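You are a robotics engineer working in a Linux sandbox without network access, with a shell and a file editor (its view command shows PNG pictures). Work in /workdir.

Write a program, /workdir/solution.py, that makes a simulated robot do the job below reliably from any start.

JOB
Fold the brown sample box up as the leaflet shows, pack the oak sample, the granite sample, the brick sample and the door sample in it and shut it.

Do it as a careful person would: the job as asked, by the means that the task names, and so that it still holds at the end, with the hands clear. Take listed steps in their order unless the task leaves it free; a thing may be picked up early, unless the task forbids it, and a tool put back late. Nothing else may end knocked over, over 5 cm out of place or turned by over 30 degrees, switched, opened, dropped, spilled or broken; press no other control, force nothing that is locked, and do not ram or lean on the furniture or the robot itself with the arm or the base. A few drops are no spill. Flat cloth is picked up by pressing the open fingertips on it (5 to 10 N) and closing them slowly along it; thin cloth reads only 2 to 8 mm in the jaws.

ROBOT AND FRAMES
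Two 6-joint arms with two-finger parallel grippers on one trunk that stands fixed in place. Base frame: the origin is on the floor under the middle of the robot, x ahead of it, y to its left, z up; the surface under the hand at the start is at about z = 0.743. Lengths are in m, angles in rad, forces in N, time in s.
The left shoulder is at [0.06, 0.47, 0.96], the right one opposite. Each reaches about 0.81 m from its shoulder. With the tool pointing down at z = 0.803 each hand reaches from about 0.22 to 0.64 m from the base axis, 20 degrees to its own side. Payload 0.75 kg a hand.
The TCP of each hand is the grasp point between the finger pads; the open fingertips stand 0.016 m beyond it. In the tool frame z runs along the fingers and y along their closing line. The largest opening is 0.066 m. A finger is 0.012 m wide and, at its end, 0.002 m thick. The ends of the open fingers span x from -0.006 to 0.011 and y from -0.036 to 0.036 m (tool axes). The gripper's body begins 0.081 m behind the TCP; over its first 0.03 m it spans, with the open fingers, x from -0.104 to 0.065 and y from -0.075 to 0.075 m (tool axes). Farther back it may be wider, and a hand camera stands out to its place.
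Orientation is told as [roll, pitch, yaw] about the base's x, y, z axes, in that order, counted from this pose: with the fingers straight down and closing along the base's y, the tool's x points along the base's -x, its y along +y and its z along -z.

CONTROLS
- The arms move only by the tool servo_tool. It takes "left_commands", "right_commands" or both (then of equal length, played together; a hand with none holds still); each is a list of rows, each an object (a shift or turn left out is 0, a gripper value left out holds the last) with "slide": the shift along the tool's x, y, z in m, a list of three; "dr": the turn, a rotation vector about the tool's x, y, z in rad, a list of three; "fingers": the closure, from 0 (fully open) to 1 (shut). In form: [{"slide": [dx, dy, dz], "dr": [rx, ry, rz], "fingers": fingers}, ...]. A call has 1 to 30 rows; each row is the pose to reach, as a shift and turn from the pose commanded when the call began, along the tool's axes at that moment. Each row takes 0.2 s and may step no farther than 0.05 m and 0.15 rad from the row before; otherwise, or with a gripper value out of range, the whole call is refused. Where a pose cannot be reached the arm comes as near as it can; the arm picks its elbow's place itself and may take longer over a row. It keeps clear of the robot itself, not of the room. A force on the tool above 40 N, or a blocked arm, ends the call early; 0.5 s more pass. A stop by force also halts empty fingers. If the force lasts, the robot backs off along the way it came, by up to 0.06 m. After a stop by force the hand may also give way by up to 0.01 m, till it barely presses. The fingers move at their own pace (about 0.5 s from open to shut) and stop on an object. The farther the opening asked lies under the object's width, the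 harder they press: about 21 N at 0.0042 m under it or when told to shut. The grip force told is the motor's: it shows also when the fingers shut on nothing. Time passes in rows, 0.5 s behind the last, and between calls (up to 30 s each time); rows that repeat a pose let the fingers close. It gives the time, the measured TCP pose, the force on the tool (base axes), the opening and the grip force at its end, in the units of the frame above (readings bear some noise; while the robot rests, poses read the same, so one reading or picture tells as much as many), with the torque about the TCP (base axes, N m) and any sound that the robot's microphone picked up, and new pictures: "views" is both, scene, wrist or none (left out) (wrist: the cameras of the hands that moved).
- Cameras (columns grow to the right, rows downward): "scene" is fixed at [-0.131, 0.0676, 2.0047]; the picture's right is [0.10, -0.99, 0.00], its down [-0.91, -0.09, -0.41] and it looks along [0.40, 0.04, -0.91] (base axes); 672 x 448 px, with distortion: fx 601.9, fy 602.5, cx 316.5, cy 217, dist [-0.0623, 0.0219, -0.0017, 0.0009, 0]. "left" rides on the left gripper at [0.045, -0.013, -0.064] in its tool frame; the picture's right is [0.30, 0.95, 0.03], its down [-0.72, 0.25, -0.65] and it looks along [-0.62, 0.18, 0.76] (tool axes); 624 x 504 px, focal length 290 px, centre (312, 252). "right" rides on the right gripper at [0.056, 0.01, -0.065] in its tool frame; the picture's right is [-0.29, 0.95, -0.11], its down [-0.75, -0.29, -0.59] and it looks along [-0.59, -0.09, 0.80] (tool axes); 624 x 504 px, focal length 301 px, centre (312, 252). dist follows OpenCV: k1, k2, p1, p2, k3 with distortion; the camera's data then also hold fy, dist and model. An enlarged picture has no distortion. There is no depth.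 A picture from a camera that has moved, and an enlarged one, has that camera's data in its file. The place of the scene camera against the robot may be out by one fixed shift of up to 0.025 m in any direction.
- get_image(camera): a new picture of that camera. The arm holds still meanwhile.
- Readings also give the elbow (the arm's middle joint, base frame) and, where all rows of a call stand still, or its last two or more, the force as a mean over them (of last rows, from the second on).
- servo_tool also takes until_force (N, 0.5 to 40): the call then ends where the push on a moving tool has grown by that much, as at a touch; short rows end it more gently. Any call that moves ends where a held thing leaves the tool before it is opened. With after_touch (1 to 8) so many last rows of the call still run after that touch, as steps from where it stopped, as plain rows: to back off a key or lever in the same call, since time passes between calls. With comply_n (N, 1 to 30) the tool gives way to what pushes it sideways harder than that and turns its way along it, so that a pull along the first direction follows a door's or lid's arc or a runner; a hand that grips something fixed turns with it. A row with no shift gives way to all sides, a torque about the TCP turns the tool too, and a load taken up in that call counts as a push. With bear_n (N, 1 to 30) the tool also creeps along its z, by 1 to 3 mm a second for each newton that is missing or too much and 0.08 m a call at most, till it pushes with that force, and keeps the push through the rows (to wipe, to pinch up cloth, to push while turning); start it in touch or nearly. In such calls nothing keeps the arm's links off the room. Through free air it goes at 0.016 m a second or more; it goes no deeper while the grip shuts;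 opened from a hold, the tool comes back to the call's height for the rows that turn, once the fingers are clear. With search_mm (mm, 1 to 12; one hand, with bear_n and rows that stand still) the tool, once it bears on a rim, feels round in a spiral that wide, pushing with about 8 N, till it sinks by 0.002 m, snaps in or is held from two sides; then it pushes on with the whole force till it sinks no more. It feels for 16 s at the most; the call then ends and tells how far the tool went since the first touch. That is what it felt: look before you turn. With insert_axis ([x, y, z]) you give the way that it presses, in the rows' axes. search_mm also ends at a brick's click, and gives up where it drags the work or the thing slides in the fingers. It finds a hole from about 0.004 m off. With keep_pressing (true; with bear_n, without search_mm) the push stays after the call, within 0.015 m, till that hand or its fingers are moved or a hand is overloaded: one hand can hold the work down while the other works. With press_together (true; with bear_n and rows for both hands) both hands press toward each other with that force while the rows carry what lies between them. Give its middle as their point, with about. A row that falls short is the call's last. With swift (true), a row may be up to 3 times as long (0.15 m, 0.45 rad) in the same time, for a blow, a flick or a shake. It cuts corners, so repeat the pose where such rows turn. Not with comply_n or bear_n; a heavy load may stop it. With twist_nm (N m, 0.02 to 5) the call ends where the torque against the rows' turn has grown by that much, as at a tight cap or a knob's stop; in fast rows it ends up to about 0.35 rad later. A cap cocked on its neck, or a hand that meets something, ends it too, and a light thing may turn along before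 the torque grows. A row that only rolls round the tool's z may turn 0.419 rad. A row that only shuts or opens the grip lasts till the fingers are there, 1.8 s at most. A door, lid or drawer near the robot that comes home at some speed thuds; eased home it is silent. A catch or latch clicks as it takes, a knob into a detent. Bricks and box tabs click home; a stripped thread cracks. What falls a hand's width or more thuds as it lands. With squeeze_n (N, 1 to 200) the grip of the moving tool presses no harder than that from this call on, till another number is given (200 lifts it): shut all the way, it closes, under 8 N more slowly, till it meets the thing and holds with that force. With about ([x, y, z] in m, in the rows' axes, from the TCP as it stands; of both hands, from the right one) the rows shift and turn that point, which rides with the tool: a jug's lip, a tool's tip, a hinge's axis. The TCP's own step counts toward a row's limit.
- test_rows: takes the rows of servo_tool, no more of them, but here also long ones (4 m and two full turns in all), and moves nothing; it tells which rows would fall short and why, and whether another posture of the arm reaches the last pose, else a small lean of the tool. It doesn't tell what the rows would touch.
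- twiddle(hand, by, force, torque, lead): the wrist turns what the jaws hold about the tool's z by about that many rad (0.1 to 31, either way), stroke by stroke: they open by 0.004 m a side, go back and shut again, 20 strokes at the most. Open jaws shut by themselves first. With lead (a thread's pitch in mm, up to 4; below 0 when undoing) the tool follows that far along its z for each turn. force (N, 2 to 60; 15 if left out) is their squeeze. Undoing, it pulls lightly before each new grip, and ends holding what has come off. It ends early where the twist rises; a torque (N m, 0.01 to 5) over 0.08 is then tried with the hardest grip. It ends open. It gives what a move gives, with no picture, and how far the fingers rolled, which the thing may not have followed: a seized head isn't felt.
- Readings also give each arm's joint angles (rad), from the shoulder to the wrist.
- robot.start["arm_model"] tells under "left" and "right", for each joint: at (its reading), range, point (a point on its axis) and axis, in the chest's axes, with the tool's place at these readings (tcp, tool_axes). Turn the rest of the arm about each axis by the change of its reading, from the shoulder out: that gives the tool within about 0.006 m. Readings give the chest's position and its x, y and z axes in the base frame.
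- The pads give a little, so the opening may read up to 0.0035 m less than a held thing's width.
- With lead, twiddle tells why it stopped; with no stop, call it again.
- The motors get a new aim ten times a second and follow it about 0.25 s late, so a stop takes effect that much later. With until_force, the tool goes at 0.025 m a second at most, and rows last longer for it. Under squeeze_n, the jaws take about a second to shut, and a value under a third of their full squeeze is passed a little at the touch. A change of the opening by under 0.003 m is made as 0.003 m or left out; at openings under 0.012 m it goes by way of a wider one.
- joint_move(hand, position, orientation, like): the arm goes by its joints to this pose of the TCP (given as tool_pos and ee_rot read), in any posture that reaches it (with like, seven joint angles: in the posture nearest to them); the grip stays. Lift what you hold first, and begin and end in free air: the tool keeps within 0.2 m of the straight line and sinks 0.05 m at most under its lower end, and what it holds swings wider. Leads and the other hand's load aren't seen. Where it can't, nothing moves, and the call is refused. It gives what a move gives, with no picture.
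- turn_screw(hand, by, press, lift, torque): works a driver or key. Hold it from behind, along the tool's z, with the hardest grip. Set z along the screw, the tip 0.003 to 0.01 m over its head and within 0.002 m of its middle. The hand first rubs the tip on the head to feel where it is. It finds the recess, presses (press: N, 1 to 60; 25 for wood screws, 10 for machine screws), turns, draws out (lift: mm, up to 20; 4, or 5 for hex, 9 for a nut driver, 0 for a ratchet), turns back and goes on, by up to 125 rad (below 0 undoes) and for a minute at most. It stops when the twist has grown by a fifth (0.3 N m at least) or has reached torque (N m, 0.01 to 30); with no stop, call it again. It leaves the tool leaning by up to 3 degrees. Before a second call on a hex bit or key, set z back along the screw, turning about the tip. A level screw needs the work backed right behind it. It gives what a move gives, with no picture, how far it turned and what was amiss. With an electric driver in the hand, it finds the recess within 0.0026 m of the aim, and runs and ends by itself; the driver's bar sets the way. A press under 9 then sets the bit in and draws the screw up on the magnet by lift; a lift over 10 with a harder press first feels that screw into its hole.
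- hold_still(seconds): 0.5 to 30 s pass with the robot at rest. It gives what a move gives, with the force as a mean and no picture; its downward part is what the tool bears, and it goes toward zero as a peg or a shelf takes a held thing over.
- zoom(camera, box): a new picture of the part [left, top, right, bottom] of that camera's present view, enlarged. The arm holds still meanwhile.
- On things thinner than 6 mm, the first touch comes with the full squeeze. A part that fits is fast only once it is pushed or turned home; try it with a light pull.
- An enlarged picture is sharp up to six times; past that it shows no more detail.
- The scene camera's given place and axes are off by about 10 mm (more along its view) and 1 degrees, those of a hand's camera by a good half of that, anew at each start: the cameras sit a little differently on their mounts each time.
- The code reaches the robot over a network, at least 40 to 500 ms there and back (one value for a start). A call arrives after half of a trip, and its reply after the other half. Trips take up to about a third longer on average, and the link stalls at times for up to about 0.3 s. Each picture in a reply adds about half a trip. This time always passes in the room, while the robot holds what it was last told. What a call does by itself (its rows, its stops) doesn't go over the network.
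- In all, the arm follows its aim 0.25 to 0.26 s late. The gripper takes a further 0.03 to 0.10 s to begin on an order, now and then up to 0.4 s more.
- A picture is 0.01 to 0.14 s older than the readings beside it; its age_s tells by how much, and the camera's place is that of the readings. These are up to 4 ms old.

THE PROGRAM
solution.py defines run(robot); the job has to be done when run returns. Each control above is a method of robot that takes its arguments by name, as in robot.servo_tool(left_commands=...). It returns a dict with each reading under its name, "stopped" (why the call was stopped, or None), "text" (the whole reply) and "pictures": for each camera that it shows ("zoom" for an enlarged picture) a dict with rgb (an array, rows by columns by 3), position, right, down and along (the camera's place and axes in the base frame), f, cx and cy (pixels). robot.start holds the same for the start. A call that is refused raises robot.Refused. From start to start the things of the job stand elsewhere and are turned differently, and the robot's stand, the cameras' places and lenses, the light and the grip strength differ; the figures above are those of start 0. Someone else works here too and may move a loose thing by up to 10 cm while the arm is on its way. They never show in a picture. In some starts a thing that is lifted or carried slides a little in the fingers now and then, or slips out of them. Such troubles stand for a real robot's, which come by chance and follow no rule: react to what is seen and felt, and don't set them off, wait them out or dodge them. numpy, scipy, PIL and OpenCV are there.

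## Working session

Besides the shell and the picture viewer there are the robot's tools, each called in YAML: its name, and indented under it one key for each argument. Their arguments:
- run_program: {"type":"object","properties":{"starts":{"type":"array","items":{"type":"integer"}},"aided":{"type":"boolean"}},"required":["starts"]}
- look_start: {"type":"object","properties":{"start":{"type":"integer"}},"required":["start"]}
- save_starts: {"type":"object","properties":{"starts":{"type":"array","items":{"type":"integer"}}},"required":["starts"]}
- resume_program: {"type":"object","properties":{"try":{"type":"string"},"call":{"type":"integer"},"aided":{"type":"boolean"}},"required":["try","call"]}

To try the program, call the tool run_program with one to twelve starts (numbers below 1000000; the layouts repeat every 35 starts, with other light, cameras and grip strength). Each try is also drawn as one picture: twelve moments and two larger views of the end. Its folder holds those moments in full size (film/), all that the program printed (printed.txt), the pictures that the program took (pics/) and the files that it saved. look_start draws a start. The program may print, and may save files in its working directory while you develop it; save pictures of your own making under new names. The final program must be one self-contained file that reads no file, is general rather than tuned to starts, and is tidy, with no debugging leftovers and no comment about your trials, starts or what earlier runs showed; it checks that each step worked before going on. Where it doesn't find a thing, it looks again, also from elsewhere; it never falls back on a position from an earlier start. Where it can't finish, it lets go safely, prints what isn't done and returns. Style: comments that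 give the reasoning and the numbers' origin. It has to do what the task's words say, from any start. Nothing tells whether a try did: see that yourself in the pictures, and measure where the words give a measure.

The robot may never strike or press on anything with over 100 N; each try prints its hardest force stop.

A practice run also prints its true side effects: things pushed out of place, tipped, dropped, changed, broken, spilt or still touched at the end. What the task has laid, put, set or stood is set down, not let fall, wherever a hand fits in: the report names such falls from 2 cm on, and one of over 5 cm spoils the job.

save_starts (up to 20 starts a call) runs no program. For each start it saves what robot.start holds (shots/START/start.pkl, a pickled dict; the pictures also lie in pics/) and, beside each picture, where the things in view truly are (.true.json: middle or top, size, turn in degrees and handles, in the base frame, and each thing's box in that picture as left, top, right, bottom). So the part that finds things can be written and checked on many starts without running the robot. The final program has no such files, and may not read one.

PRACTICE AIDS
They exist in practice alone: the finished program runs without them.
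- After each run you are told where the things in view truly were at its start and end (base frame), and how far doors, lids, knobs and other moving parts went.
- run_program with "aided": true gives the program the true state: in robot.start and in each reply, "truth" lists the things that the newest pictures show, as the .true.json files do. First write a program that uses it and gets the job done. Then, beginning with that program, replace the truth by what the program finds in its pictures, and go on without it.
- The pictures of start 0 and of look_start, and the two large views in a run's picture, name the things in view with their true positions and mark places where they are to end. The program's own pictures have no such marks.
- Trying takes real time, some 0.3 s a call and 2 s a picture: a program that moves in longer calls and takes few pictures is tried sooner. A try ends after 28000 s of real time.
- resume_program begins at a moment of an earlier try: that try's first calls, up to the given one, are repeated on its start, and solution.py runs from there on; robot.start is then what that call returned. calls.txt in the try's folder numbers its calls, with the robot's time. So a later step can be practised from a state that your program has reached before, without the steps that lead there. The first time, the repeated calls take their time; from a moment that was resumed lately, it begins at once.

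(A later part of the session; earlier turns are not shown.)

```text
truly, at the end (base frame, m): brown sample box middle [0.524, 0.37, 0.743], turned -8.0 degrees; oak sample middle [0.387, 0.274, 0.752], turned -155.0 degrees; brown sample box inside top [0.524, 0.372, 0.744], turned -8.0 degrees; granite sample middle [0.622, -0.159, 0.751], turned 40.0 degrees; brick sample middle [0.558, 0.339, 0.754], turned 172.0 degrees; door sample middle [0.369, -0.159, 0.75], turned -166.0 degrees; brown sample box right lid wing middle [0.637, 0.536, 0.838], turned to 96.0 degrees (shut 90.0, open 0.0); brown sample box lid middle [0.549, 0.557, 0.819], turned to -1.3 degrees (shut 90.0, open 0.0); brown sample box lid flap middle [0.557, 0.617, 0.885], turned to 63.2 degrees (shut 90.0, open 0.0); brown sample box left lid wing middle [0.458, 0.56, 0.838], turned to 95.2 degrees (shut 90.0, open 0.0); brown sample box right back ear middle [0.602, 0.44, 0.771], turned to 86.5 degrees (shut 90.0, open 0.0); brown sample box back wall middle [0.538, 0.473, 0.759], turned to 35.9 degrees (shut 90.0, open 0.0); brown sample box left back ear middle [0.467, 0.458, 0.771], turned to 87.4 degrees (shut 90.0, open 0.0); brown sample box right side middle [0.62, 0.357, 0.77], turned to 88.9 degrees (shut 90.0, open 0.0); brown sample box wall top middle [0.514, 0.292, 0.798], turned to 82.8 degrees (shut 90.0, open 0.0); brown sample box left side middle [0.428, 0.383, 0.77], turned to 88.9 degrees (shut 90.0, open 0.0)
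truly, parts that move: brown sample box left side turns from 90 (shut) to 0 (open) degrees: 0 at the start, 0 to 145.3 on the way, 88.9 at the end; brown sample box left front ear turns from 90 (shut) to 0 (open) degrees: -0 at the start, -21 to 141.2 on the way, 89.6 at the end; brown sample box left back ear turns from 90 (shut) to 0 (open) degrees: 0 at the start, -21.2 to 149.7 on the way, 87.4 at the end; brown sample box front wall turns from 90 (shut) to 0 (open) degrees: -0 at the start, -0.5 to 91.1 on the way, 89.5 at the end; brown sample box wall top turns from 90 (shut) to 0 (open) degrees: -0 at the start, -0 to 97.7 on the way, 82.8 at the end; brown sample box back wall turns from 90 (shut) to 0 (open) degrees: -0 at the start, -1.9 to 90.5 on the way, 35.9 at the end; brown sample box inner wall turns from 90 (shut) to 0 (open) degrees: -0 at the start, -0 to 108.2 on the way, 96.4 at the end; brown sample box right side turns from 90 (shut) to 0 (open) degrees: 0 at the start, 0 to 146 on the way, 88.9 at the end
Setback while trying to pack sample 2 of 4: there is no room for this step.
Setback while trying to pack sample 2 of 4: there is no room for this step.
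Setback while trying to pack sample 2 of 4: there is no room for this step.
Setback while trying to pack sample 2 of 4: there is no room for this step.
Setback while trying to pack sample 2 of 4: there is no room for this step.
Setback while trying to pack sample 2 of 4: there is no room for this step.
Gave up, because there is no room for this step.  Not done: pack sample 2 of 4, pack sample 3 of 4, pack sample 4 of 4, shut the lid, take the hands away.

start 193: the program ran to its end; ended at 2856 s after 1008 calls; force stops 1, the hardest at 48 N; side effects: none; picture: runs/096_start193/film.png
truly, at the start (base frame, m): brown sample box middle [0.289, 0.169, 0.744], turned -8.0 degrees; oak sample middle [0.448, -0.122, 0.755], turned 119.0 degrees; brown sample box inside top [0.289, 0.171, 0.746], turned -8.0 degrees; granite sample middle [0.219, -0.158, 0.752], turned -102.0 degrees; brick sample middle [0.334, -0.098, 0.753], turned -133.0 degrees; door sample middle [0.399, -0.235, 0.751], turned 139.0 degrees; brown sample box front wall middle [0.274, 0.061, 0.744], turned to -0.0 degrees (shut 90.0, open 0.0); brown sample box right side middle [0.412, 0.152, 0.744], turned to 0.0 degrees (shut 90.0, open 0.0); brown sample box right front ear middle [0.397, 0.045, 0.744], turned to -0.0 degrees (shut 90.0, open 0.0); brown sample box wall top middle [0.269, 0.031, 0.744], turned to -0.0 degrees (shut 90.0, open 0.0); brown sample box inner wall middle [0.265, 0.001, 0.744], turned to -0.0 degrees (shut 90.0, open 0.0); brown sample box back wall middle [0.305, 0.278, 0.744], turned to -0.0 degrees (shut 90.0, open 0.0); brown sample box right back ear middle [0.427, 0.258, 0.744], turned to 0.0 degrees (shut 90.0, open 0.0); brown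 sample box left side middle [0.166, 0.187, 0.744], turned to 0.0 degrees (shut 90.0, open 0.0); leaflet middle [0.635, 0.166, 0.876], turned -96.0 degrees; brown sample box left back ear middle [0.182, 0.293, 0.744], turned to 0.0 degrees (shut 90.0, open 0.0)
truly, at the end (base frame, m): brown sample box back wall middle [0.337, 0.317, 0.772], turned to 87.9 degrees (shut 90.0, open 0.0); brown sample box lid middle [0.358, 0.245, 0.796], turned to 94.3 degrees (shut 90.0, open 0.0); brown sample box left side middle [0.267, 0.211, 0.772], turned to 89.7 degrees (shut 90.0, open 0.0); brown sample box right lid wing middle [0.445, 0.267, 0.775], turned to 94.6 degrees (shut 90.0, open 0.0); brown sample box right side middle [0.452, 0.265, 0.772], turned to 89.7 degrees (shut 90.0, open 0.0); brown sample box wall top middle [0.381, 0.162, 0.8], turned to 84.7 degrees (shut 90.0, open 0.0); brown sample box lid flap middle [0.379, 0.17, 0.77], turned to 85.5 degrees (shut 90.0, open 0.0); brown sample box inner wall middle [0.38, 0.166, 0.773], turned to 94.5 degrees (shut 90.0, open 0.0); brown sample box left front ear middle [0.316, 0.144, 0.772], turned to 89.6 degrees (shut 90.0, open 0.0); brown sample box front wall middle [0.382, 0.159, 0.772], turned to 89.5 degrees (shut 90.0, open 0.0); air scrubber switch middle [0.327, -0.459, 0.615], turned to -0.0 degrees (shut 0.0, open 50.0)
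truly, parts that move: brown sample box front wall turns from 90 (shut) to 0 (open) degrees: -0 at the start, -0 to 90.5 on the way, 89.5 at the end; brown sample box right side turns from 90 (shut) to 0 (open) degrees: 0 at the start, 0 to 145.9 on the way, 89.7 at the end; brown sample box right front ear turns from 90 (shut) to 0 (open) degrees: -0 at the start, -22.7 to 141.5 on the way, 89.6 at the end; brown sample box wall top turns from 90 (shut) to 0 (open) degrees: -0 at the start, -0 to 97.2 on the way, 84.7 at the end; brown sample box inner wall turns from 90 (shut) to 0 (open) degrees: -0 at the start, -0 to 108.5 on the way, 94.5 at the end; brown sample box back wall turns from 90 (shut) to 0 (open) degrees: -0 at the start, -2.1 to 90.5 on the way, 87.9 at the end; brown sample box right back ear turns from 90 (shut) to 0 (open) degrees: 0 at the start, -22.9 to 148.6 on the way, 89.5 at the end; brown sample box left side turns from 90 (shut) to 0 (open) degrees: 0 at the start, 0 to 144.5 on the way, 89.7 at the end
Setback while trying to fold the far wing: stopped in row 1 (left hand): the force on the tool passed its limit at 48 N (the readings are from after the stop); the commanded pose is now the measured one.
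The box is folded, packed and shut.

start 194: the program ran to its end; ended at 2301 s after 934 calls; force stops 1, the hardest at 40 N; side effects: none; picture: runs/096_start194/film.png
truly, at the start (base frame, m): brown sample box middle [0.381, 0.346, 0.74], turned 7.0 degrees; oak sample middle [0.492, -0.036, 0.749], turned -142.0 degrees; brown sample box inside top [0.381, 0.348, 0.742], turned 7.0 degrees; granite sample middle [0.504, -0.137, 0.749], turned -104.0 degrees; brick sample middle [0.277, 0.031, 0.749], turned 89.0 degrees; door sample middle [0.375, 0.027, 0.747], turned 142.0 degrees; brown sample box front wall middle [0.393, 0.238, 0.74], turned to -0.0 degrees (shut 90.0, open 0.0); brown sample box wall top middle [0.397, 0.207, 0.74], turned to -0.0 degrees (shut 90.0, open 0.0); brown sample box left front ear middle [0.27, 0.225, 0.74], turned to -0.0 degrees (shut 90.0, open 0.0); brown sample box inner wall middle [0.4, 0.177, 0.74], turned to -0.0 degrees (shut 90.0, open 0.0); brown sample box left side middle [0.257, 0.332, 0.74], turned to 0.0 degrees (shut 90.0, open 0.0); brown sample box right front ear middle [0.516, 0.254, 0.74], turned to -0.0 degrees (shut 90.0, open 0.0); brown sample box right side middle [0.504, 0.361, 0.74], turned to -0.0 degrees (shut 90.0, open 0.0); brown sample box back wall middle [0.368, 0.455, 0.74], turned to -0.0 degrees (shut 90.0, open 0.0); brown sample box left back ear middle [0.245, 0.439, 0.74], turned to 0.0 degrees (shut 90.0, open 0.0); brown sample box right back ear middle [0.491, 0.468, 0.74], turned to 0.0 degrees (shut 90.0, open 0.0)
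truly, at the end (base frame, m): brown sample box back wall middle [0.41, 0.317, 0.768], turned to 87.9 degrees (shut 90.0, open 0.0); brown sample box left lid wing middle [0.314, 0.247, 0.771], turned to 96.7 degrees (shut 90.0, open 0.0); brown sample box left side middle [0.306, 0.243, 0.768], turned to 89.7 degrees (shut 90.0, open 0.0); brown sample box lid middle [0.403, 0.241, 0.792], turned to 94.6 degrees (shut 90.0, open 0.0); brown sample box wall top middle [0.395, 0.156, 0.796], turned to 82.6 degrees (shut 90.0, open 0.0); brown sample box right lid wing middle [0.493, 0.23, 0.771], turned to 93.2 degrees (shut 90.0, open 0.0); brown sample box lid flap middle [0.396, 0.164, 0.766], turned to 85.2 degrees (shut 90.0, open 0.0); brown sample box inner wall middle [0.396, 0.16, 0.769], turned to 96.6 degrees (shut 90.0, open 0.0); brown sample box right side middle [0.499, 0.225, 0.768], turned to 89.7 degrees (shut 90.0, open 0.0); brown sample box front wall middle [0.395, 0.153, 0.768], turned to 89.5 degrees (shut 90.0, open 0.0); air scrubber switch middle [0.39, -0.351, 0.611], turned to -0.0 degrees (shut 0.0, open 50.0)
truly, parts that move: brown sample box front wall turns from 90 (shut) to 0 (open) degrees: -0 at the start, -0 to 90.6 on the way, 89.5 at the end; brown sample box wall top turns from 90 (shut) to 0 (open) degrees: -0 at the start, -0.1 to 97.4 on the way, 82.6 at the end; brown sample box left front ear turns from 90 (shut) to 0 (open) degrees: -0 at the start, -18.2 to 140.2 on the way, 89.6 at the end; brown sample box inner wall turns from 90 (shut) to 0 (open) degrees: -0 at the start, -0.2 to 109.2 on the way, 96.6 at the end; brown sample box left side turns from 90 (shut) to 0 (open) degrees: 0 at the start, 0 to 144.3 on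 the way, 89.7 at the end; brown sample box right front ear turns from 90 (shut) to 0 (open) degrees: -0 at the start, -22.7 to 140.2 on the way, 89.6 at the end; brown sample box right side turns from 90 (shut) to 0 (open) degrees: -0 at the start, -0 to 146 on the way, 89.7 at the end; brown sample box back wall turns from 90 (shut) to 0 (open) degrees: -0 at the start, -2 to 90.6 on the way, 87.9 at the end
Setback while trying to find the box: stopped in row 2 (left hand): the force on the tool passed its limit at 40 N (the readings are from after the stop); the commanded pose is now the measured one.
The box is folded, packed and shut.

start 195: the program ran to its end; ended at 2255 s after 900 calls; force stops 0; side effects: none; picture: runs/096_start195/film.png
truly, at the start (base frame, m): brown sample box middle [0.416, 0.276, 0.748], turned -6.0 degrees; oak sample middle [0.59, -0.184, 0.758], turned 87.0 degrees; brown sample box inside top [0.416, 0.277, 0.75], turned -6.0 degrees; granite sample middle [0.553, 0.031, 0.757], turned -20.0 degrees; brick sample middle [0.358, -0.066, 0.757], turned -27.0 degrees; door sample middle [0.411, 0.03, 0.756], turned -19.0 degrees; brown sample box front wall middle [0.405, 0.167, 0.748], turned to -0.0 degrees (shut 90.0, open 0.0); brown sample box wall top middle [0.402, 0.136, 0.748], turned to -0.0 degrees (shut 90.0, open 0.0); brown sample box left front ear middle [0.282, 0.181, 0.748], turned to -0.0 degrees (shut 90.0, open 0.0); brown sample box inner wall middle [0.399, 0.106, 0.748], turned to -0.0 degrees (shut 90.0, open 0.0); brown sample box left side middle [0.292, 0.288, 0.748], turned to 0.0 degrees (shut 90.0, open 0.0); brown sample box right front ear middle [0.529, 0.156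, 0.748], turned to -0.0 degrees (shut 90.0, open 0.0); brown sample box right side middle [0.54, 0.263, 0.748], turned to 0.0 degrees (shut 90.0, open 0.0); brown sample box back wall middle [0.427, 0.384, 0.748], turned to -0.0 degrees (shut 90.0, open 0.0); brown sample box left back ear middle [0.303, 0.395, 0.748], turned to 0.0 degrees (shut 90.0, open 0.0); brown sample box right back ear middle [0.55, 0.37, 0.748], turned to 0.0 degrees (shut 90.0, open 0.0)
truly, at the end (base frame, m): brown sample box middle [0.412, 0.282, 0.748], turned 14.0 degrees; brown sample box left back ear middle [0.327, 0.341, 0.776], turned to 89.5 degrees (shut 90.0, open 0.0); brown sample box back wall middle [0.392, 0.362, 0.776], turned to 87.9 degrees (shut 90.0, open 0.0); brown sample box lid middle [0.41, 0.288, 0.8], turned to 94.4 degrees (shut 90.0, open 0.0); brown sample box left lid wing middle [0.324, 0.264, 0.779], turned to 95.9 degrees (shut 90.0, open 0.0); brown sample box left side middle [0.318, 0.258, 0.776], turned to 89.7 degrees (shut 90.0, open 0.0); brown sample box wall top middle [0.431, 0.205, 0.804], turned to 81.6 degrees (shut 90.0, open 0.0); brown sample box right side middle [0.506, 0.305, 0.776], turned to 89.7 degrees (shut 90.0, open 0.0); brown sample box left front ear middle [0.366, 0.189, 0.776], turned to 89.6 degrees (shut 90.0, open 0.0); brown sample box lid flap middle [0.429, 0.214, 0.774], turned to 85.4 degrees (shut 90.0, open 0.0); brown sample box inner wall middle [0.43, 0.209, 0.777], turned to 97.6 degrees (shut 90.0, open 0.0); brown sample box front wall middle [0.432, 0.202, 0.776], turned to 89.5 degrees (shut 90.0, open 0.0); air scrubber switch middle [0.443, -0.36, 0.619], turned to -0.0 degrees (shut 0.0, open 50.0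)
truly, parts that move: brown sample box front wall turns from 90 (shut) to 0 (open) degrees: -0 at the start, -0.1 to 90.6 on the way, 89.5 at the end; brown sample box wall top turns from 90 (shut) to 0 (open) degrees: -0 at the start, -0 to 97.5 on the way, 81.6 at the end; brown sample box left front ear turns from 90 (shut) to 0 (open) degrees: -0 at the start, -19.4 to 140.2 on the way, 89.6 at the end; brown sample box inner wall turns from 90 (shut) to 0 (open) degrees: -0 at the start, -0 to 108.5 on the way, 97.6 at the end; brown sample box left side turns from 90 (shut) to 0 (open) degrees: 0 at the start, 0 to 144.7 on the way, 89.7 at the end; brown sample box right front ear turns from 90 (shut) to 0 (open) degrees: -0 at the start, -22.7 to 140.1 on the way, 89.6 at the end; brown sample box right side turns from 90 (shut) to 0 (open) degrees: 0 at the start, 0 to 146 on the way, 89.7 at the end; brown sample box back wall turns from 90 (shut) to 0 (open) degrees: -0 at the start, -1.9 to 90.8 on the way, 87.9 at the end
The box is folded, packed and shut.

start 196: the program ran to its end; ended at 2639 s after 993 calls; force stops 0; side effects: none; picture: runs/096_start196/film.png
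truly, at the start (base frame, m): brown sample box middle [0.421, 0.36, 0.746], turned -2.0 degrees; oak sample middle [0.368, 0.069, 0.756], turned 169.0 degrees; brown sample box inside top [0.421, 0.361, 0.747], turned -2.0 degrees; granite sample middle [0.291, -0.106, 0.755], turned 174.0 degrees; brick sample middle [0.302, -0.016, 0.753], turned -87.0 degrees; door sample middle [0.479, 0.055, 0.754], turned -128.0 degrees; brown sample box back wall middle [0.424, 0.469, 0.746], turned to -0.0 degrees (shut 90.0, open 0.0); brown sample box left back ear middle [0.3, 0.471, 0.746], turned to 0.0 degrees (shut 90.0, open 0.0); brown sample box left side middle [0.297, 0.363, 0.746], turned to 0.0 degrees (shut 90.0, open 0.0); brown sample box right back ear middle [0.548, 0.464, 0.746], turned to 0.0 degrees (shut 90.0, open 0.0); brown sample box right side middle [0.545, 0.356, 0.746], turned to 0.0 degrees (shut 90.0, open 0.0); brown sample box lid middle [0.427, 0.573, 0.746], turned to 0.0 degrees (shut 90.0, open 0.0); brown sample box front wall middle [0.418, 0.25, 0.746], turned to -0.0 degrees (shut 90.0, open 0.0); brown sample box left lid wing middle [0.314, 0.579, 0.746], turned to 0.0 degrees (shut 90.0, open 0.0); brown sample box left front ear middle [0.294, 0.256, 0.746], turned to -0.0 degrees (shut 90.0, open 0.0); brown sample box wall top middle [0.417, 0.22, 0.746], turned to -0.0 degrees (shut 90.0, open 0.0)
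truly, at the end (base frame, m): brown sample box left back ear middle [0.324, 0.343, 0.773], turned to 89.5 degrees (shut 90.0, open 0.0); brown sample box back wall middle [0.388, 0.363, 0.773], turned to 87.8 degrees (shut 90.0, open 0.0); brown sample box lid middle [0.407, 0.29, 0.798], turned to 94.4 degrees (shut 90.0, open 0.0); brown sample box left lid wing middle [0.319, 0.265, 0.776], turned to 92.0 degrees (shut 90.0, open 0.0); brown sample box left side middle [0.315, 0.259, 0.773], turned to 89.7 degrees (shut 90.0, open 0.0); brown sample box wall top middle [0.428, 0.207, 0.801], turned to 82.3 degrees (shut 90.0, open 0.0); brown sample box right side middle [0.502, 0.307, 0.773], turned to 89.8 degrees (shut 90.0, open 0.0); brown sample box lid flap middle [0.426, 0.215, 0.772], turned to 85.4 degrees (shut 90.0, open 0.0); brown sample box inner wall middle [0.427, 0.211, 0.775], turned to 96.9 degrees (shut 90.0, open 0.0); brown sample box front wall middle [0.429, 0.204, 0.773], turned to 89.5 degrees (shut 90.0, open 0.0); air scrubber switch middle [0.457, -0.34, 0.616], turned to -0.0 degrees (shut 0.0, open 50.0)
truly, parts that move: brown sample box back wall turns from 90 (shut) to 0 (open) degrees: -0 at the start, -2 to 90.7 on the way, 87.8 at the end; brown sample box left back ear turns from 90 (shut) to 0 (open) degrees: 0 at the start, -20.5 to 148.2 on the way, 89.5 at the end; brown sample box left side turns from 90 (shut) to 0 (open) degrees: 0 at the start, 0 to 145 on the way, 89.7 at the end; brown sample box right back ear turns from 90 (shut) to 0 (open) degrees: 0 at the start, -24.5 to 148.3 on the way, 89.5 at the end; brown sample box right side turns from 90 (shut) to 0 (open) degrees: 0 at the start, 0 to 146.5 on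 the way, 89.8 at the end; brown sample box lid turns from 90 (shut) to 0 (open) degrees: 0 at the start, -1.6 to 94.4 on the way, 94.4 at the end; brown sample box front wall turns from 90 (shut) to 0 (open) degrees: -0 at the start, -0 to 90.6 on the way, 89.5 at the end; brown sample box left lid wing turns from 90 (shut) to 0 (open) degrees: 0 at the start, 0 to 158 on the way, 92 at the end
Setback while trying to pack sample 1 of 4: a sample is no longer where it was.
The box is folded, packed and shut.

start 197: the program ran to its end; ended at 2598 s after 1073 calls; force stops 0; side effects: none; picture: runs/096_start197/film.png
truly, at the start (base frame, m): brown sample box middle [0.405, 0.115, 0.74], turned 23.0 degrees; oak sample middle [0.465, -0.279, 0.75], turned 104.0 degrees; brown sample box inside top [0.404, 0.116, 0.741], turned 23.0 degrees; granite sample middle [0.339, -0.173, 0.748], turned 152.0 degrees; brick sample middle [0.571, -0.098, 0.748], turned 36.0 degrees; door sample middle [0.454, -0.139, 0.747], turned -112.0 degrees; brown sample box left side middle [0.29, 0.066, 0.74], turned to 0.0 degrees (shut 90.0, open 0.0); brown sample box left back ear middle [0.249, 0.165, 0.74], turned to 0.0 degrees (shut 90.0, open 0.0); brown sample box back wall middle [0.362, 0.215, 0.74], turned to -0.0 degrees (shut 90.0, open 0.0); brown sample box left front ear middle [0.332, -0.033, 0.74], turned to -0.0 degrees (shut 90.0, open 0.0); brown sample box front wall middle [0.447, 0.014, 0.74], turned to -0.0 degrees (shut 90.0, open 0.0); brown sample box wall top middle [0.459, -0.015, 0.74], turned to -0.0 degrees (shut 90.0, open 0.0); brown sample box right side middle [0.519, 0.163, 0.74], turned to 0.0 degrees (shut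 90.0, open 0.0); brown sample box inner wall middle [0.471, -0.043, 0.74], turned to -0.0 degrees (shut 90.0, open 0.0); brown sample box left lid wing middle [0.216, 0.27, 0.74], turned to 0.0 degrees (shut 90.0, open 0.0); brown sample box lid middle [0.322, 0.311, 0.74], turned to 0.0 degrees (shut 90.0, open 0.0)
truly, at the end (base frame, m): brown sample box middle [0.395, 0.291, 0.74], turned 24.0 degrees; brown sample box left back ear middle [0.302, 0.336, 0.767], turned to 89.7 degrees (shut 90.0, open 0.0); brown sample box back wall middle [0.362, 0.367, 0.767], turned to 87.9 degrees (shut 90.0, open 0.0); brown sample box lid middle [0.392, 0.298, 0.791], turned to 94.6 degrees (shut 90.0, open 0.0); brown sample box left lid wing middle [0.31, 0.259, 0.77], turned to 93.9 degrees (shut 90.0, open 0.0); brown sample box left side middle [0.307, 0.252, 0.767], turned to 89.7 degrees (shut 90.0, open 0.0); brown sample box right side middle [0.483, 0.33, 0.767], turned to 89.7 degrees (shut 90.0, open 0.0); brown sample box wall top middle [0.427, 0.219, 0.795], turned to 83.8 degrees (shut 90.0, open 0.0); brown sample box lid flap middle [0.423, 0.227, 0.765], turned to 85.2 degrees (shut 90.0, open 0.0); brown sample box inner wall middle [0.425, 0.223, 0.768], turned to 95.4 degrees (shut 90.0, open 0.0); brown sample box front wall middle [0.428, 0.216, 0.767], turned to 89.5 degrees (shut 90.0, open 0.0); air scrubber switch middle [0.405, -0.46, 0.61], turned to -0.0 degrees (shut 0.0, open 50.0)
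truly, parts that move: brown sample box left side turns from 90 (shut) to 0 (open) degrees: 0 at the start, 0 to 144.4 on the way, 89.7 at the end; brown sample box left back ear turns from 90 (shut) to 0 (open) degrees: 0 at the start, -18.8 to 149.4 on the way, 89.7 at the end; brown sample box back wall turns from 90 (shut) to 0 (open) degrees: -0 at the start, -2 to 90.5 on the way, 87.9 at the end; brown sample box left front ear turns from 90 (shut) to 0 (open) degrees: -0 at the start, -18.6 to 140.3 on the way, 89.6 at the end; brown sample box front wall turns from 90 (shut) to 0 (open) degrees: -0 at the start, -0.6 to 91.3 on the way, 89.5 at the end; brown sample box wall top turns from 90 (shut) to 0 (open) degrees: -0 at the start, -0 to 97.4 on the way, 83.8 at the end; brown sample box right side turns from 90 (shut) to 0 (open) degrees: 0 at the start, 0 to 144.9 on the way, 89.7 at the end; brown sample box inner wall turns from 90 (shut) to 0 (open) degrees: -0 at the start, -0 to 108.1 on the way, 95.4 at the end
Setback while trying to raise the front wall: the front wall has not come up.
The box is folded, packed and shut.

start 198: the program ran to its end; ended at 1556 s after 689 calls; force stops 1, the hardest at 40 N; side effects: none; picture: runs/096_start198/film.png
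truly, at the start (base frame, m): brown sample box middle [0.365, 0.257, 0.742], turned -4.0 degrees; oak sample middle [0.632, 0.121, 0.751], turned 130.0 degrees; brown sample box inside top [0.365, 0.259, 0.743], turned -4.0 degrees; granite sample middle [0.482, -0.074, 0.75], turned -89.0 degrees; brick sample middle [0.515, 0.035, 0.75], turned -38.0 degrees; door sample middle [0.367, -0.043, 0.75], turned 127.0 degrees; brown sample box front wall middle [0.358, 0.148, 0.742], turned to -0.0 degrees (shut 90.0, open 0.0); brown sample box wall top middle [0.356, 0.117, 0.742], turned to -0.0 degrees (shut 90.0, open 0.0); brown sample box inner wall middle [0.354, 0.087, 0.742], turned to -0.0 degrees (shut 90.0, open 0.0); brown sample box right front ear middle [0.482, 0.141, 0.742], turned to -0.0 degrees (shut 90.0, open 0.0); brown sample box right side middle [0.489, 0.248, 0.742], turned to 0.0 degrees (shut 90.0, open 0.0); brown sample box left front ear middle [0.234, 0.158, 0.742], turned to -0.0 degrees (shut 90.0, open 0.0); brown sample box left side middle [0.241, 0.265, 0.742], turned to 0.0 degrees (shut 90.0, open 0.0); brown sample box back wall middle [0.373, 0.366, 0.742], turned to -0.0 degrees (shut 90.0, open 0.0); brown sample box right back ear middle [0.496, 0.356, 0.742], turned to 0.0 degrees (shut 90.0, open 0.0); brown sample box left back ear middle [0.249, 0.373, 0.742], turned to 0.0 degrees (shut 90.0, open 0.0)
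truly, at the end (base frame, m): brown sample box middle [0.393, 0.507, 0.742], turned 0.0 degrees; brown sample box inside top [0.393, 0.508, 0.743], turned 0.0 degrees; granite sample middle [0.482, -0.074, 0.75], turned -89.0 degrees; brick sample middle [0.515, 0.035, 0.75], turned -38.0 degrees; brown sample box inner wall middle [0.393, 0.37, 0.798], turned to 2.4 degrees (shut 90.0, open 0.0); brown sample box wall top middle [0.393, 0.374, 0.768], turned to 55.1 degrees (shut 90.0, open 0.0); brown sample box front wall middle [0.393, 0.4, 0.753], turned to 24.1 degrees (shut 90.0, open 0.0); brown sample box left front ear middle [0.323, 0.425, 0.772], turned to 82.9 degrees (shut 90.0, open 0.0); brown sample box right front ear middle [0.463, 0.425, 0.772], turned to 83.4 degrees (shut 90.0, open 0.0); brown sample box left side middle [0.294, 0.507, 0.77], turned to 85.5 degrees (shut 90.0, open 0.0); brown sample box right side middle [0.492, 0.507, 0.77], turned to 85.6 degrees (shut 90.0, open 0.0); brown sample box back wall middle [0.393, 0.616, 0.742], turned to -0.1 degrees (shut 90.0, open 0.0); brown sample box left back ear middle [0.29, 0.614, 0.769], turned to -9.4 degrees (shut 90.0, open 0.0); brown sample box right back ear middle [0.497, 0.614, 0.769], turned to -10.0 degrees (shut 90.0, open 0.0); leaflet middle [0.688, 0.442, 0.873], turned -82.0 degrees; brown sample box lid middle [0.393, 0.72, 0.742], turned to 0.1 degrees (shut 90.0, open 0.0)
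truly, parts that move: brown sample box front wall turns from 90 (shut) to 0 (open) degrees: -0 at the start, -0.2 to 91.2 on the way, 24.1 at the end; brown sample box wall top turns from 90 (shut) to 0 (open) degrees: -0 at the start, -0 to 100.6 on the way, 55.1 at the end; brown sample box inner wall turns from 90 (shut) to 0 (open) degrees: -0 at the start, -1.9 to 12.4 on the way, 2.4 at the end; brown sample box right front ear turns from 90 (shut) to 0 (open) degrees: -0 at the start, -23 to 141 on the way, 83.4 at the end; brown sample box right side turns from 90 (shut) to 0 (open) degrees: 0 at the start, 0 to 146.1 on the way, 85.6 at the end; brown sample box left front ear turns from 90 (shut) to 0 (open) degrees: -0 at the start, -21.8 to 140.1 on the way, 82.9 at the end; brown sample box left side turns from 90 (shut) to 0 (open) degrees: 0 at the start, 0 to 145.6 on the way, 85.5 at the end; brown sample box back wall turns from 90 (shut) to 0 (open) degrees: -0 at the start, -2 to 0.1 on the way, -0.1 at the end
Setback while trying to fold the far side: the fingers have not got hold of the card.
Setback while trying to lock the inner wall: stopped in row 1 (left hand): the force on the tool passed its limit at 40 N (the readings are from after the stop); the commanded pose is now the measured one.
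Setback while trying to lock the inner wall: the fingers have not got hold of the card.
Setback while trying to lock the inner wall: the fingers have not got hold of the card.
Setback while trying to lock the inner wall: the fingers have not got hold of the card.
Setback while trying to lock the inner wall: the fingers have not got hold of the card.
Setback while trying to lock the inner wall: the fingers have not got hold of the card.
Gave up, because the fingers have not got hold of the card.  Not done: lock the inner wall, fold the far back ear, fold the near back ear, fold the back wall, fold the far wing, fold the near wing, fold the tuck, set the tray down, put the tray within reach, pack sample 1 of 4, pack sample 2 of 4, pack sample 3 of 4, pack sample 4 of 4, shut the lid, take the hands away.
```

```bash
cd /workdir && ls && wc -l src/*.py && cat runs/096_start192/printed.txt && cat runs/096_start198/printed.txt && free -m
```

```text
build.py
dev
ed.py
last.sh
lg
ll
mont.py
pics
py
runs
sb
shots
solution.py
src
start0
tmp
   126 src/p1_geometry.py
   233 src/p2_arm.py
   118 src/p3_things.py
   206 src/p4_vision.py
   190 src/p5_finding.py
   160 src/p6_room.py
   165 src/p7_bench.py
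   194 src/p8_samples.py
   150 src/p9_placing.py
   307 src/pa_folding.py
    80 src/pb_packing.py
   173 src/pc_job.py
  2102 total
Setback while trying to pack sample 2 of 4: there is no room for this step.
Setback while trying to pack sample 2 of 4: there is no room for this step.
Setback while trying to pack sample 2 of 4: there is no room for this step.
Setback while trying to pack sample 2 of 4: there is no room for this step.
Setback while trying to pack sample 2 of 4: there is no room for this step.
Setback while trying to pack sample 2 of 4: there is no room for this step.
Gave up, because there is no room for this step.  Not done: pack sample 2 of 4, pack sample 3 of 4, pack sample 4 of 4, shut the lid, take the hands away.
Setback while trying to fold the far side: the fingers have not got hold of the card.
Setback while trying to lock the inner wall: stopped in row 1 (left hand): the force on the tool passed its limit at 40 N (the readings are from after the stop); the commanded pose is now the measured one.
Setback while trying to lock the inner wall: the fingers have not got hold of the card.
Setback while trying to lock the inner wall: the fingers have not got hold of the card.
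Setback while trying to lock the inner wall: the fingers have not got hold of the card.
Setback while trying to lock the inner wall: the fingers have not got hold of the card.
Setback while trying to lock the inner wall: the fingers have not got hold of the card.
Gave up, because the fingers have not got hold of the card.  Not done: lock the inner wall, fold the far back ear, fold the near back ear, fold the back wall, fold the far wing, fold the near wing, fold the tuck, set the tray down, put the tray within reach, pack sample 1 of 4, pack sample 2 of 4, pack sample 3 of 4, pack sample 4 of 4, shut the lid, take the hands away.
               total        used        free      shared  buff/cache   available
Mem:            3987         384        3593          13         266        3602
Swap:              0           0           0
```

```bash
cd /workdir && cat src/pb_packing.py src/pc_job.py
```

```text
# ---------------------------------------------------------------------------------------------------------- packing

Slot = namedtuple("Slot", "length x row")
HANDOVER = np.array([380, 0, TABLE_ABOUT])  # The middle of where both hands reach.


def slots_for(lengths):
    """Places in the tray for two rows of two samples, 7 mm end to end.  The longest shares a row with the
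    shortest, which keeps all from the side walls, where the lid's wings come down."""
    a, b, c, d = sorted(lengths)
    return [Slot(a, d / 2 + 3.5, 1), Slot(d, -a / 2 - 3.5, 1), Slot(b, c / 2 + 3.5, -1), Slot(c, -b / 2 - 3.5, -1)]


def in_slot(slot, width):
    """A sample's pose in the box's frame.  The rows lie 14 mm apart, for a finger."""
    return shift((slot.x, 1.5 + (width / 2 + 7) * slot.row, CARD))


class Packer(Placer):
    """Bringing the samples within the left hand's reach and laying them in the tray."""

    def bring_tray(self):
        """Slide the tray to where the left hand reaches its free slots, clear of the loose samples."""
        def over_slots(box, style):
            grasps = [box.pose @ in_slot(slot, 50) @ UPRIGHT[int(style.flip < 0)] for slot in self.slots]
            return [Way(raised(T, height), WIDEST) for T in grasps for height in (100, 0)]

        self.focus = (-25, 0, 20)  # The pictures show less on the near side of the focus than beyond it.
        self.approach(over_slots, left_of=max([110] + [sample.values[1] + 90 for sample in self.room.samples]))

    def lay_in_tray(self, sample, hold):
        """Lay a sample in the slot for its length.  Return it as it is then seen to lie, or else as it was felt."""
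        arm, slot = self.left, min(self.slots, key=lambda slot: abs(slot.length - sample.values[3]))
        self.take(arm, sample, hold)
        self.underway, place = sample, self.box.pose @ in_slot(slot, arm.opening() + 1.5)
        self.carry(arm, place @ UPRIGHT[self.room.leeway(arm, with_run_up(place @ UPRIGHT)).argmax()])
        if (arm.at() - arm.aim())[2, 3] > 8:
            raise Setback("a sample does not go down into the tray")
        self.release(arm)
        felt = Sample(np.r_[place[:2, 3], self.box.values[2], sample.values[3:]], place[2, 3])
        return self.look_in_tray() or felt

    def count_as_packed(self, sample):
        """Count a sample as packed if it lies in a free slot, and move the slot beside it along."""
        for slot in self.slots:
            off = inv(self.box.pose @ in_slot(slot, sample.values[4])) @ sample.pose
            if norm(off[:2, 3]) < 11 and abs(off[0, 1]) < sin(12):
                self.slots = [other._replace(x=other.x + off[0, 3] * (other.row == slot.row))
                              for other in self.slots if other is not slot]
                self.packed.append(moved(inv(self.box.pose), sample.corners()))
                self.underway = None
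                return True
        return False

    def hemmed_in(self, sample):
        """Whether the tray's walls or the packed samples leave no room for a finger beside a sample."""
        aside = sample.values[4] / 2 + 7
        tips = moved(inv(self.box.pose) @ sample.pose, grid((-7, 7), (-aside, aside), [7]))
        blocked = [((tips > corners.min(0)) & (tips < corners.max(0))).all(1) for corners in self.packed]
        return self.in_tray(sample) and (np.any(blocked) or np.any(abs(tips[:, :2]) > (84, 66)))

    def handle(self, sample):
        """Take a sample one stage on: into the tray if the left hand can take it upright, else to where it can.
        Return the sample if it is still loose and its place is known."""
        def upright(poses):
            return self.room_for(self.left, poses[..., None, :, :] @ UPRIGHT)

        if self.count_as_packed(sample):
            return None
        if not self.in_tray(sample) and self.from_box(sample.pose[:3, 3]) < 40:
            self.room.samples.append(sample)
            self.bring_tray()
            return self.room.samples.clear()  # With the tray out of the way, the sample is to be measured anew.
        if sample.values[5] > sample.values[4]:  # Drawn across by its top, a sample on its edge tips back.
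            return self.draw(sample, max(moved(sample.pose, [45 * Y, -45 * Y]), key=self.free_round))
        if upright(sample.pose).max() > -3 and not self.hemmed_in(sample):
            return self.lay_in_tray(sample, UPRIGHT[upright(sample.pose).argmax()])
        if self.in_tray(sample):
            return self.draw(sample, np.mean([self.box.pose @ in_slot(slot, 45) for slot in self.slots], 0)[:3, 3])
        return self.lay_elsewhere(sample, lambda poses: upright(poses).max(1) - 5) or self.draw(sample, HANDOVER)
# ---------------------------------------------------------------------------------------------------------- the job

WORKPLACE = np.array([400, 200])  # The middle of where the left hand folds best.


class Job(Folder, Packer):
    """The steps of the job.  Each looks at what it has done, and may be begun anew after a setback."""

    just_bent = None  # The flap that the last move was meant to bend.

    def clear_workplace(self):
        self.clear(lambda points: norm(points[..., :2] - WORKPLACE, axis=-1), 120, 175)

    def fold_flap(self, name, enough, aim, farthest):
        """Pry a flap up till a fingertip fits well under its edge, or higher if it has slid away, and bend it."""
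        self.focus, top = PANELS[name].crease[:3, 3] * (0.75, 0.85, 1) - 28 * X, aim / KEEPS
        for _ in range(9):
            if self.box[name] >= enough:
                return
            if self.box[name] < (27 if self.just_bent == name else 18):
                self.just_bent = None
                self.pry_up(name)
            else:
                self.just_bent = name
                self.bend(name, top)
                top += 4
                if top > farthest:  # More bending gains little now, and the measure is good to a degree only.
                    top, enough = farthest, enough - 1
            self.look()
        raise Setback(f"the {name} does not stay folded")

    def fold_ear(self, name, enough, aim):
        self.focus, top = PANELS[name].crease[:3, 3] * (0.5, 0.9, 0) + 25 * Z, aim / KEEPS
        for _ in range(4):
            if self.box[name] >= enough:
                return
            self.turn_ear(name, top)
            top += 5
            self.look()
        raise Setback(f"the {name} does not stay folded")

    def raise_front(self):
        self.focus = (0, -80, 30)
        if self.box["front wall"] < 30:
            self.tip_forward()
            self.look()
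        if self.box["front wall"] < 30:
            raise Setback("the front wall has not come up")

    def lock_front(self):
        self.focus = (0, -80, 30)
        if not self.front_locked:
            self.roll_front()
            self.look()
        if not self.front_locked:
            raise Setback("the inner wall's tabs have not clicked home")

    def crease_back(self):
        self.focus = (0, 80, 40)
        if self.box["bottom"] < 20:
            self.swing_tray(94, 38)
            self.look()
        if self.box["bottom"] < 20:
            raise Setback("the back wall has not been creased")

    def set_tray_down(self):
        self.focus = (0, 80, 40)
        if self.box["bottom"] > 10:
            self.swing_tray(0)
            self.look()
        if self.box["back wall"] < 15:
            raise Setback("the tray does not stand on the table")

    def place_tray(self):
        self.slots = slots_for(([sample.values[3] for sample in self.room.samples] + [Sample.USUAL[0]] * 4)[:4])
        self.bring_tray()

    def pack(self, count):
        """Go on till this many samples are in the tray, always with the one nearest to the left arm."""
        for _ in range(12):
            if len(self.packed) >= count:
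                return
            if len(self.packed) + len(self.room.samples) < SAMPLES:
                self.find_samples()
            if not self.room.samples:
                raise Setback("a sample was not found")
            self.room.samples.sort(key=lambda sample: norm(sample.values[:2] - SHOULDER["left"][:2]))
            self.room.samples += filter(None, [self.handle(self.room.samples.pop(0))])
        raise Setback("a sample could not be brought to the tray")

    def is_shut(self):
        """A lid that is home dips 2 degrees below the walls."""
        views = self.look()
        if self.box["back wall"] + self.box["lid"] > 150:
            self.box = self.box.folded({"back wall": 89, "lid": 91 - lid_rise(views, self.box)})
        return self.box["back wall"] + self.box["lid"] >= 180

    def shut(self):
        self.focus = 40 * Z
        if not self.is_shut():
            self.close_lid()
            if not self.is_shut():
                raise Setback("the lid does not stay shut")

    def let_go(self):
        """Free both hands.  A sample that is still held is laid back where it was taken."""
        carried, self.carried = self.carried, None
        if carried and carried[0].opening() > 12:
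            with suppress(Setback):
                self.carry(*carried)
        for arm in (self.right, self.left, self.right):  # Either hand may be in the other's way at first.
            if arm.aim()[2, 3] < TABLE_ABOUT + 200:
                with suppress(Setback):
                    arm.let_go(min(arm.opening() + 30, WIDEST), 45)

    def withdraw(self):
        self.park(self.right)
        self.park(self.left)

    def attempt(self, name, step):
        """Do a step.  After a setback, let go, look how things stand and begin it anew.  A fit to a picture that
        shows nothing of use ends in a ValueError, which counts as a setback too."""
        for tries in range(6):
            try:
                if tries:
                    self.let_go()
                if tries and step != self.survey:
                    self.park(self.right)
                    self.look()
                return step()
            except (Setback, ValueError, self.robot.Refused) as setback:
                reason = setback
                print(f"Setback while trying to {name}: {reason}.")
        raise GiveUp(reason)

    def steps(self):
        """The steps in the leaflet's order.  The angles are those at which a crease is folded enough for the next
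        step, at which it is meant to rest and, for flaps, to which it can be bent at most."""
        sides = ("far", "near")
        yield "find the box", self.survey
        yield "find the samples", self.clear_workplace
        for name in (f"{side} side" for side in sides):
            yield f"fold the {name}", partial(self.fold_flap, name, 85, 88, 147)
        for name in (f"{side} front ear" for side in sides):
            yield f"fold the {name}", partial(self.fold_ear, name, 77, 85)
        yield "raise the front wall", self.raise_front
        yield "lock the inner wall", self.lock_front
        for name in (f"{side} back ear" for side in sides):
            yield f"fold the {name}", partial(self.fold_ear, name, 81, 89)
        yield "fold the back wall", self.crease_back
        for name in (f"{side} wing" for side in sides):
            yield f"fold the {name}", partial(self.fold_flap, name, 90, 95, 174)
        yield "fold the tuck", partial(self.fold_flap, "tuck", 58, 65, 115)
        yield "set the tray down", self.set_tray_down
        yield "put the tray within reach", self.place_tray
        for count in range(1, SAMPLES + 1):
            yield f"pack sample {count} of {SAMPLES}", partial(self.pack, count)
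        yield "shut the lid", self.shut
        yield "take the hands away", self.withdraw


def run(robot):
    job = Job(robot)
    to_do = dict(job.steps())
    try:
        for name, step in job.steps():
            job.attempt(name, step)
            del to_do[name]
        print("The box is folded, packed and shut.")
    except GiveUp as reason:
        with suppress(robot.Refused):
            job.let_go()
        print(f"Gave up, because {reason}.  Not done: {', '.join(to_do)}.")
```

save_starts:
  starts: [192,198,194]

```text
shots/192: start.pkl, pics/000_scene.true.json, pics/000_right.true.json, pics/000_left.true.json
shots/198: start.pkl, pics/000_scene.true.json, pics/000_right.true.json, pics/000_left.true.json
shots/194: start.pkl, pics/000_scene.true.json, pics/000_right.true.json, pics/000_left.true.json
```

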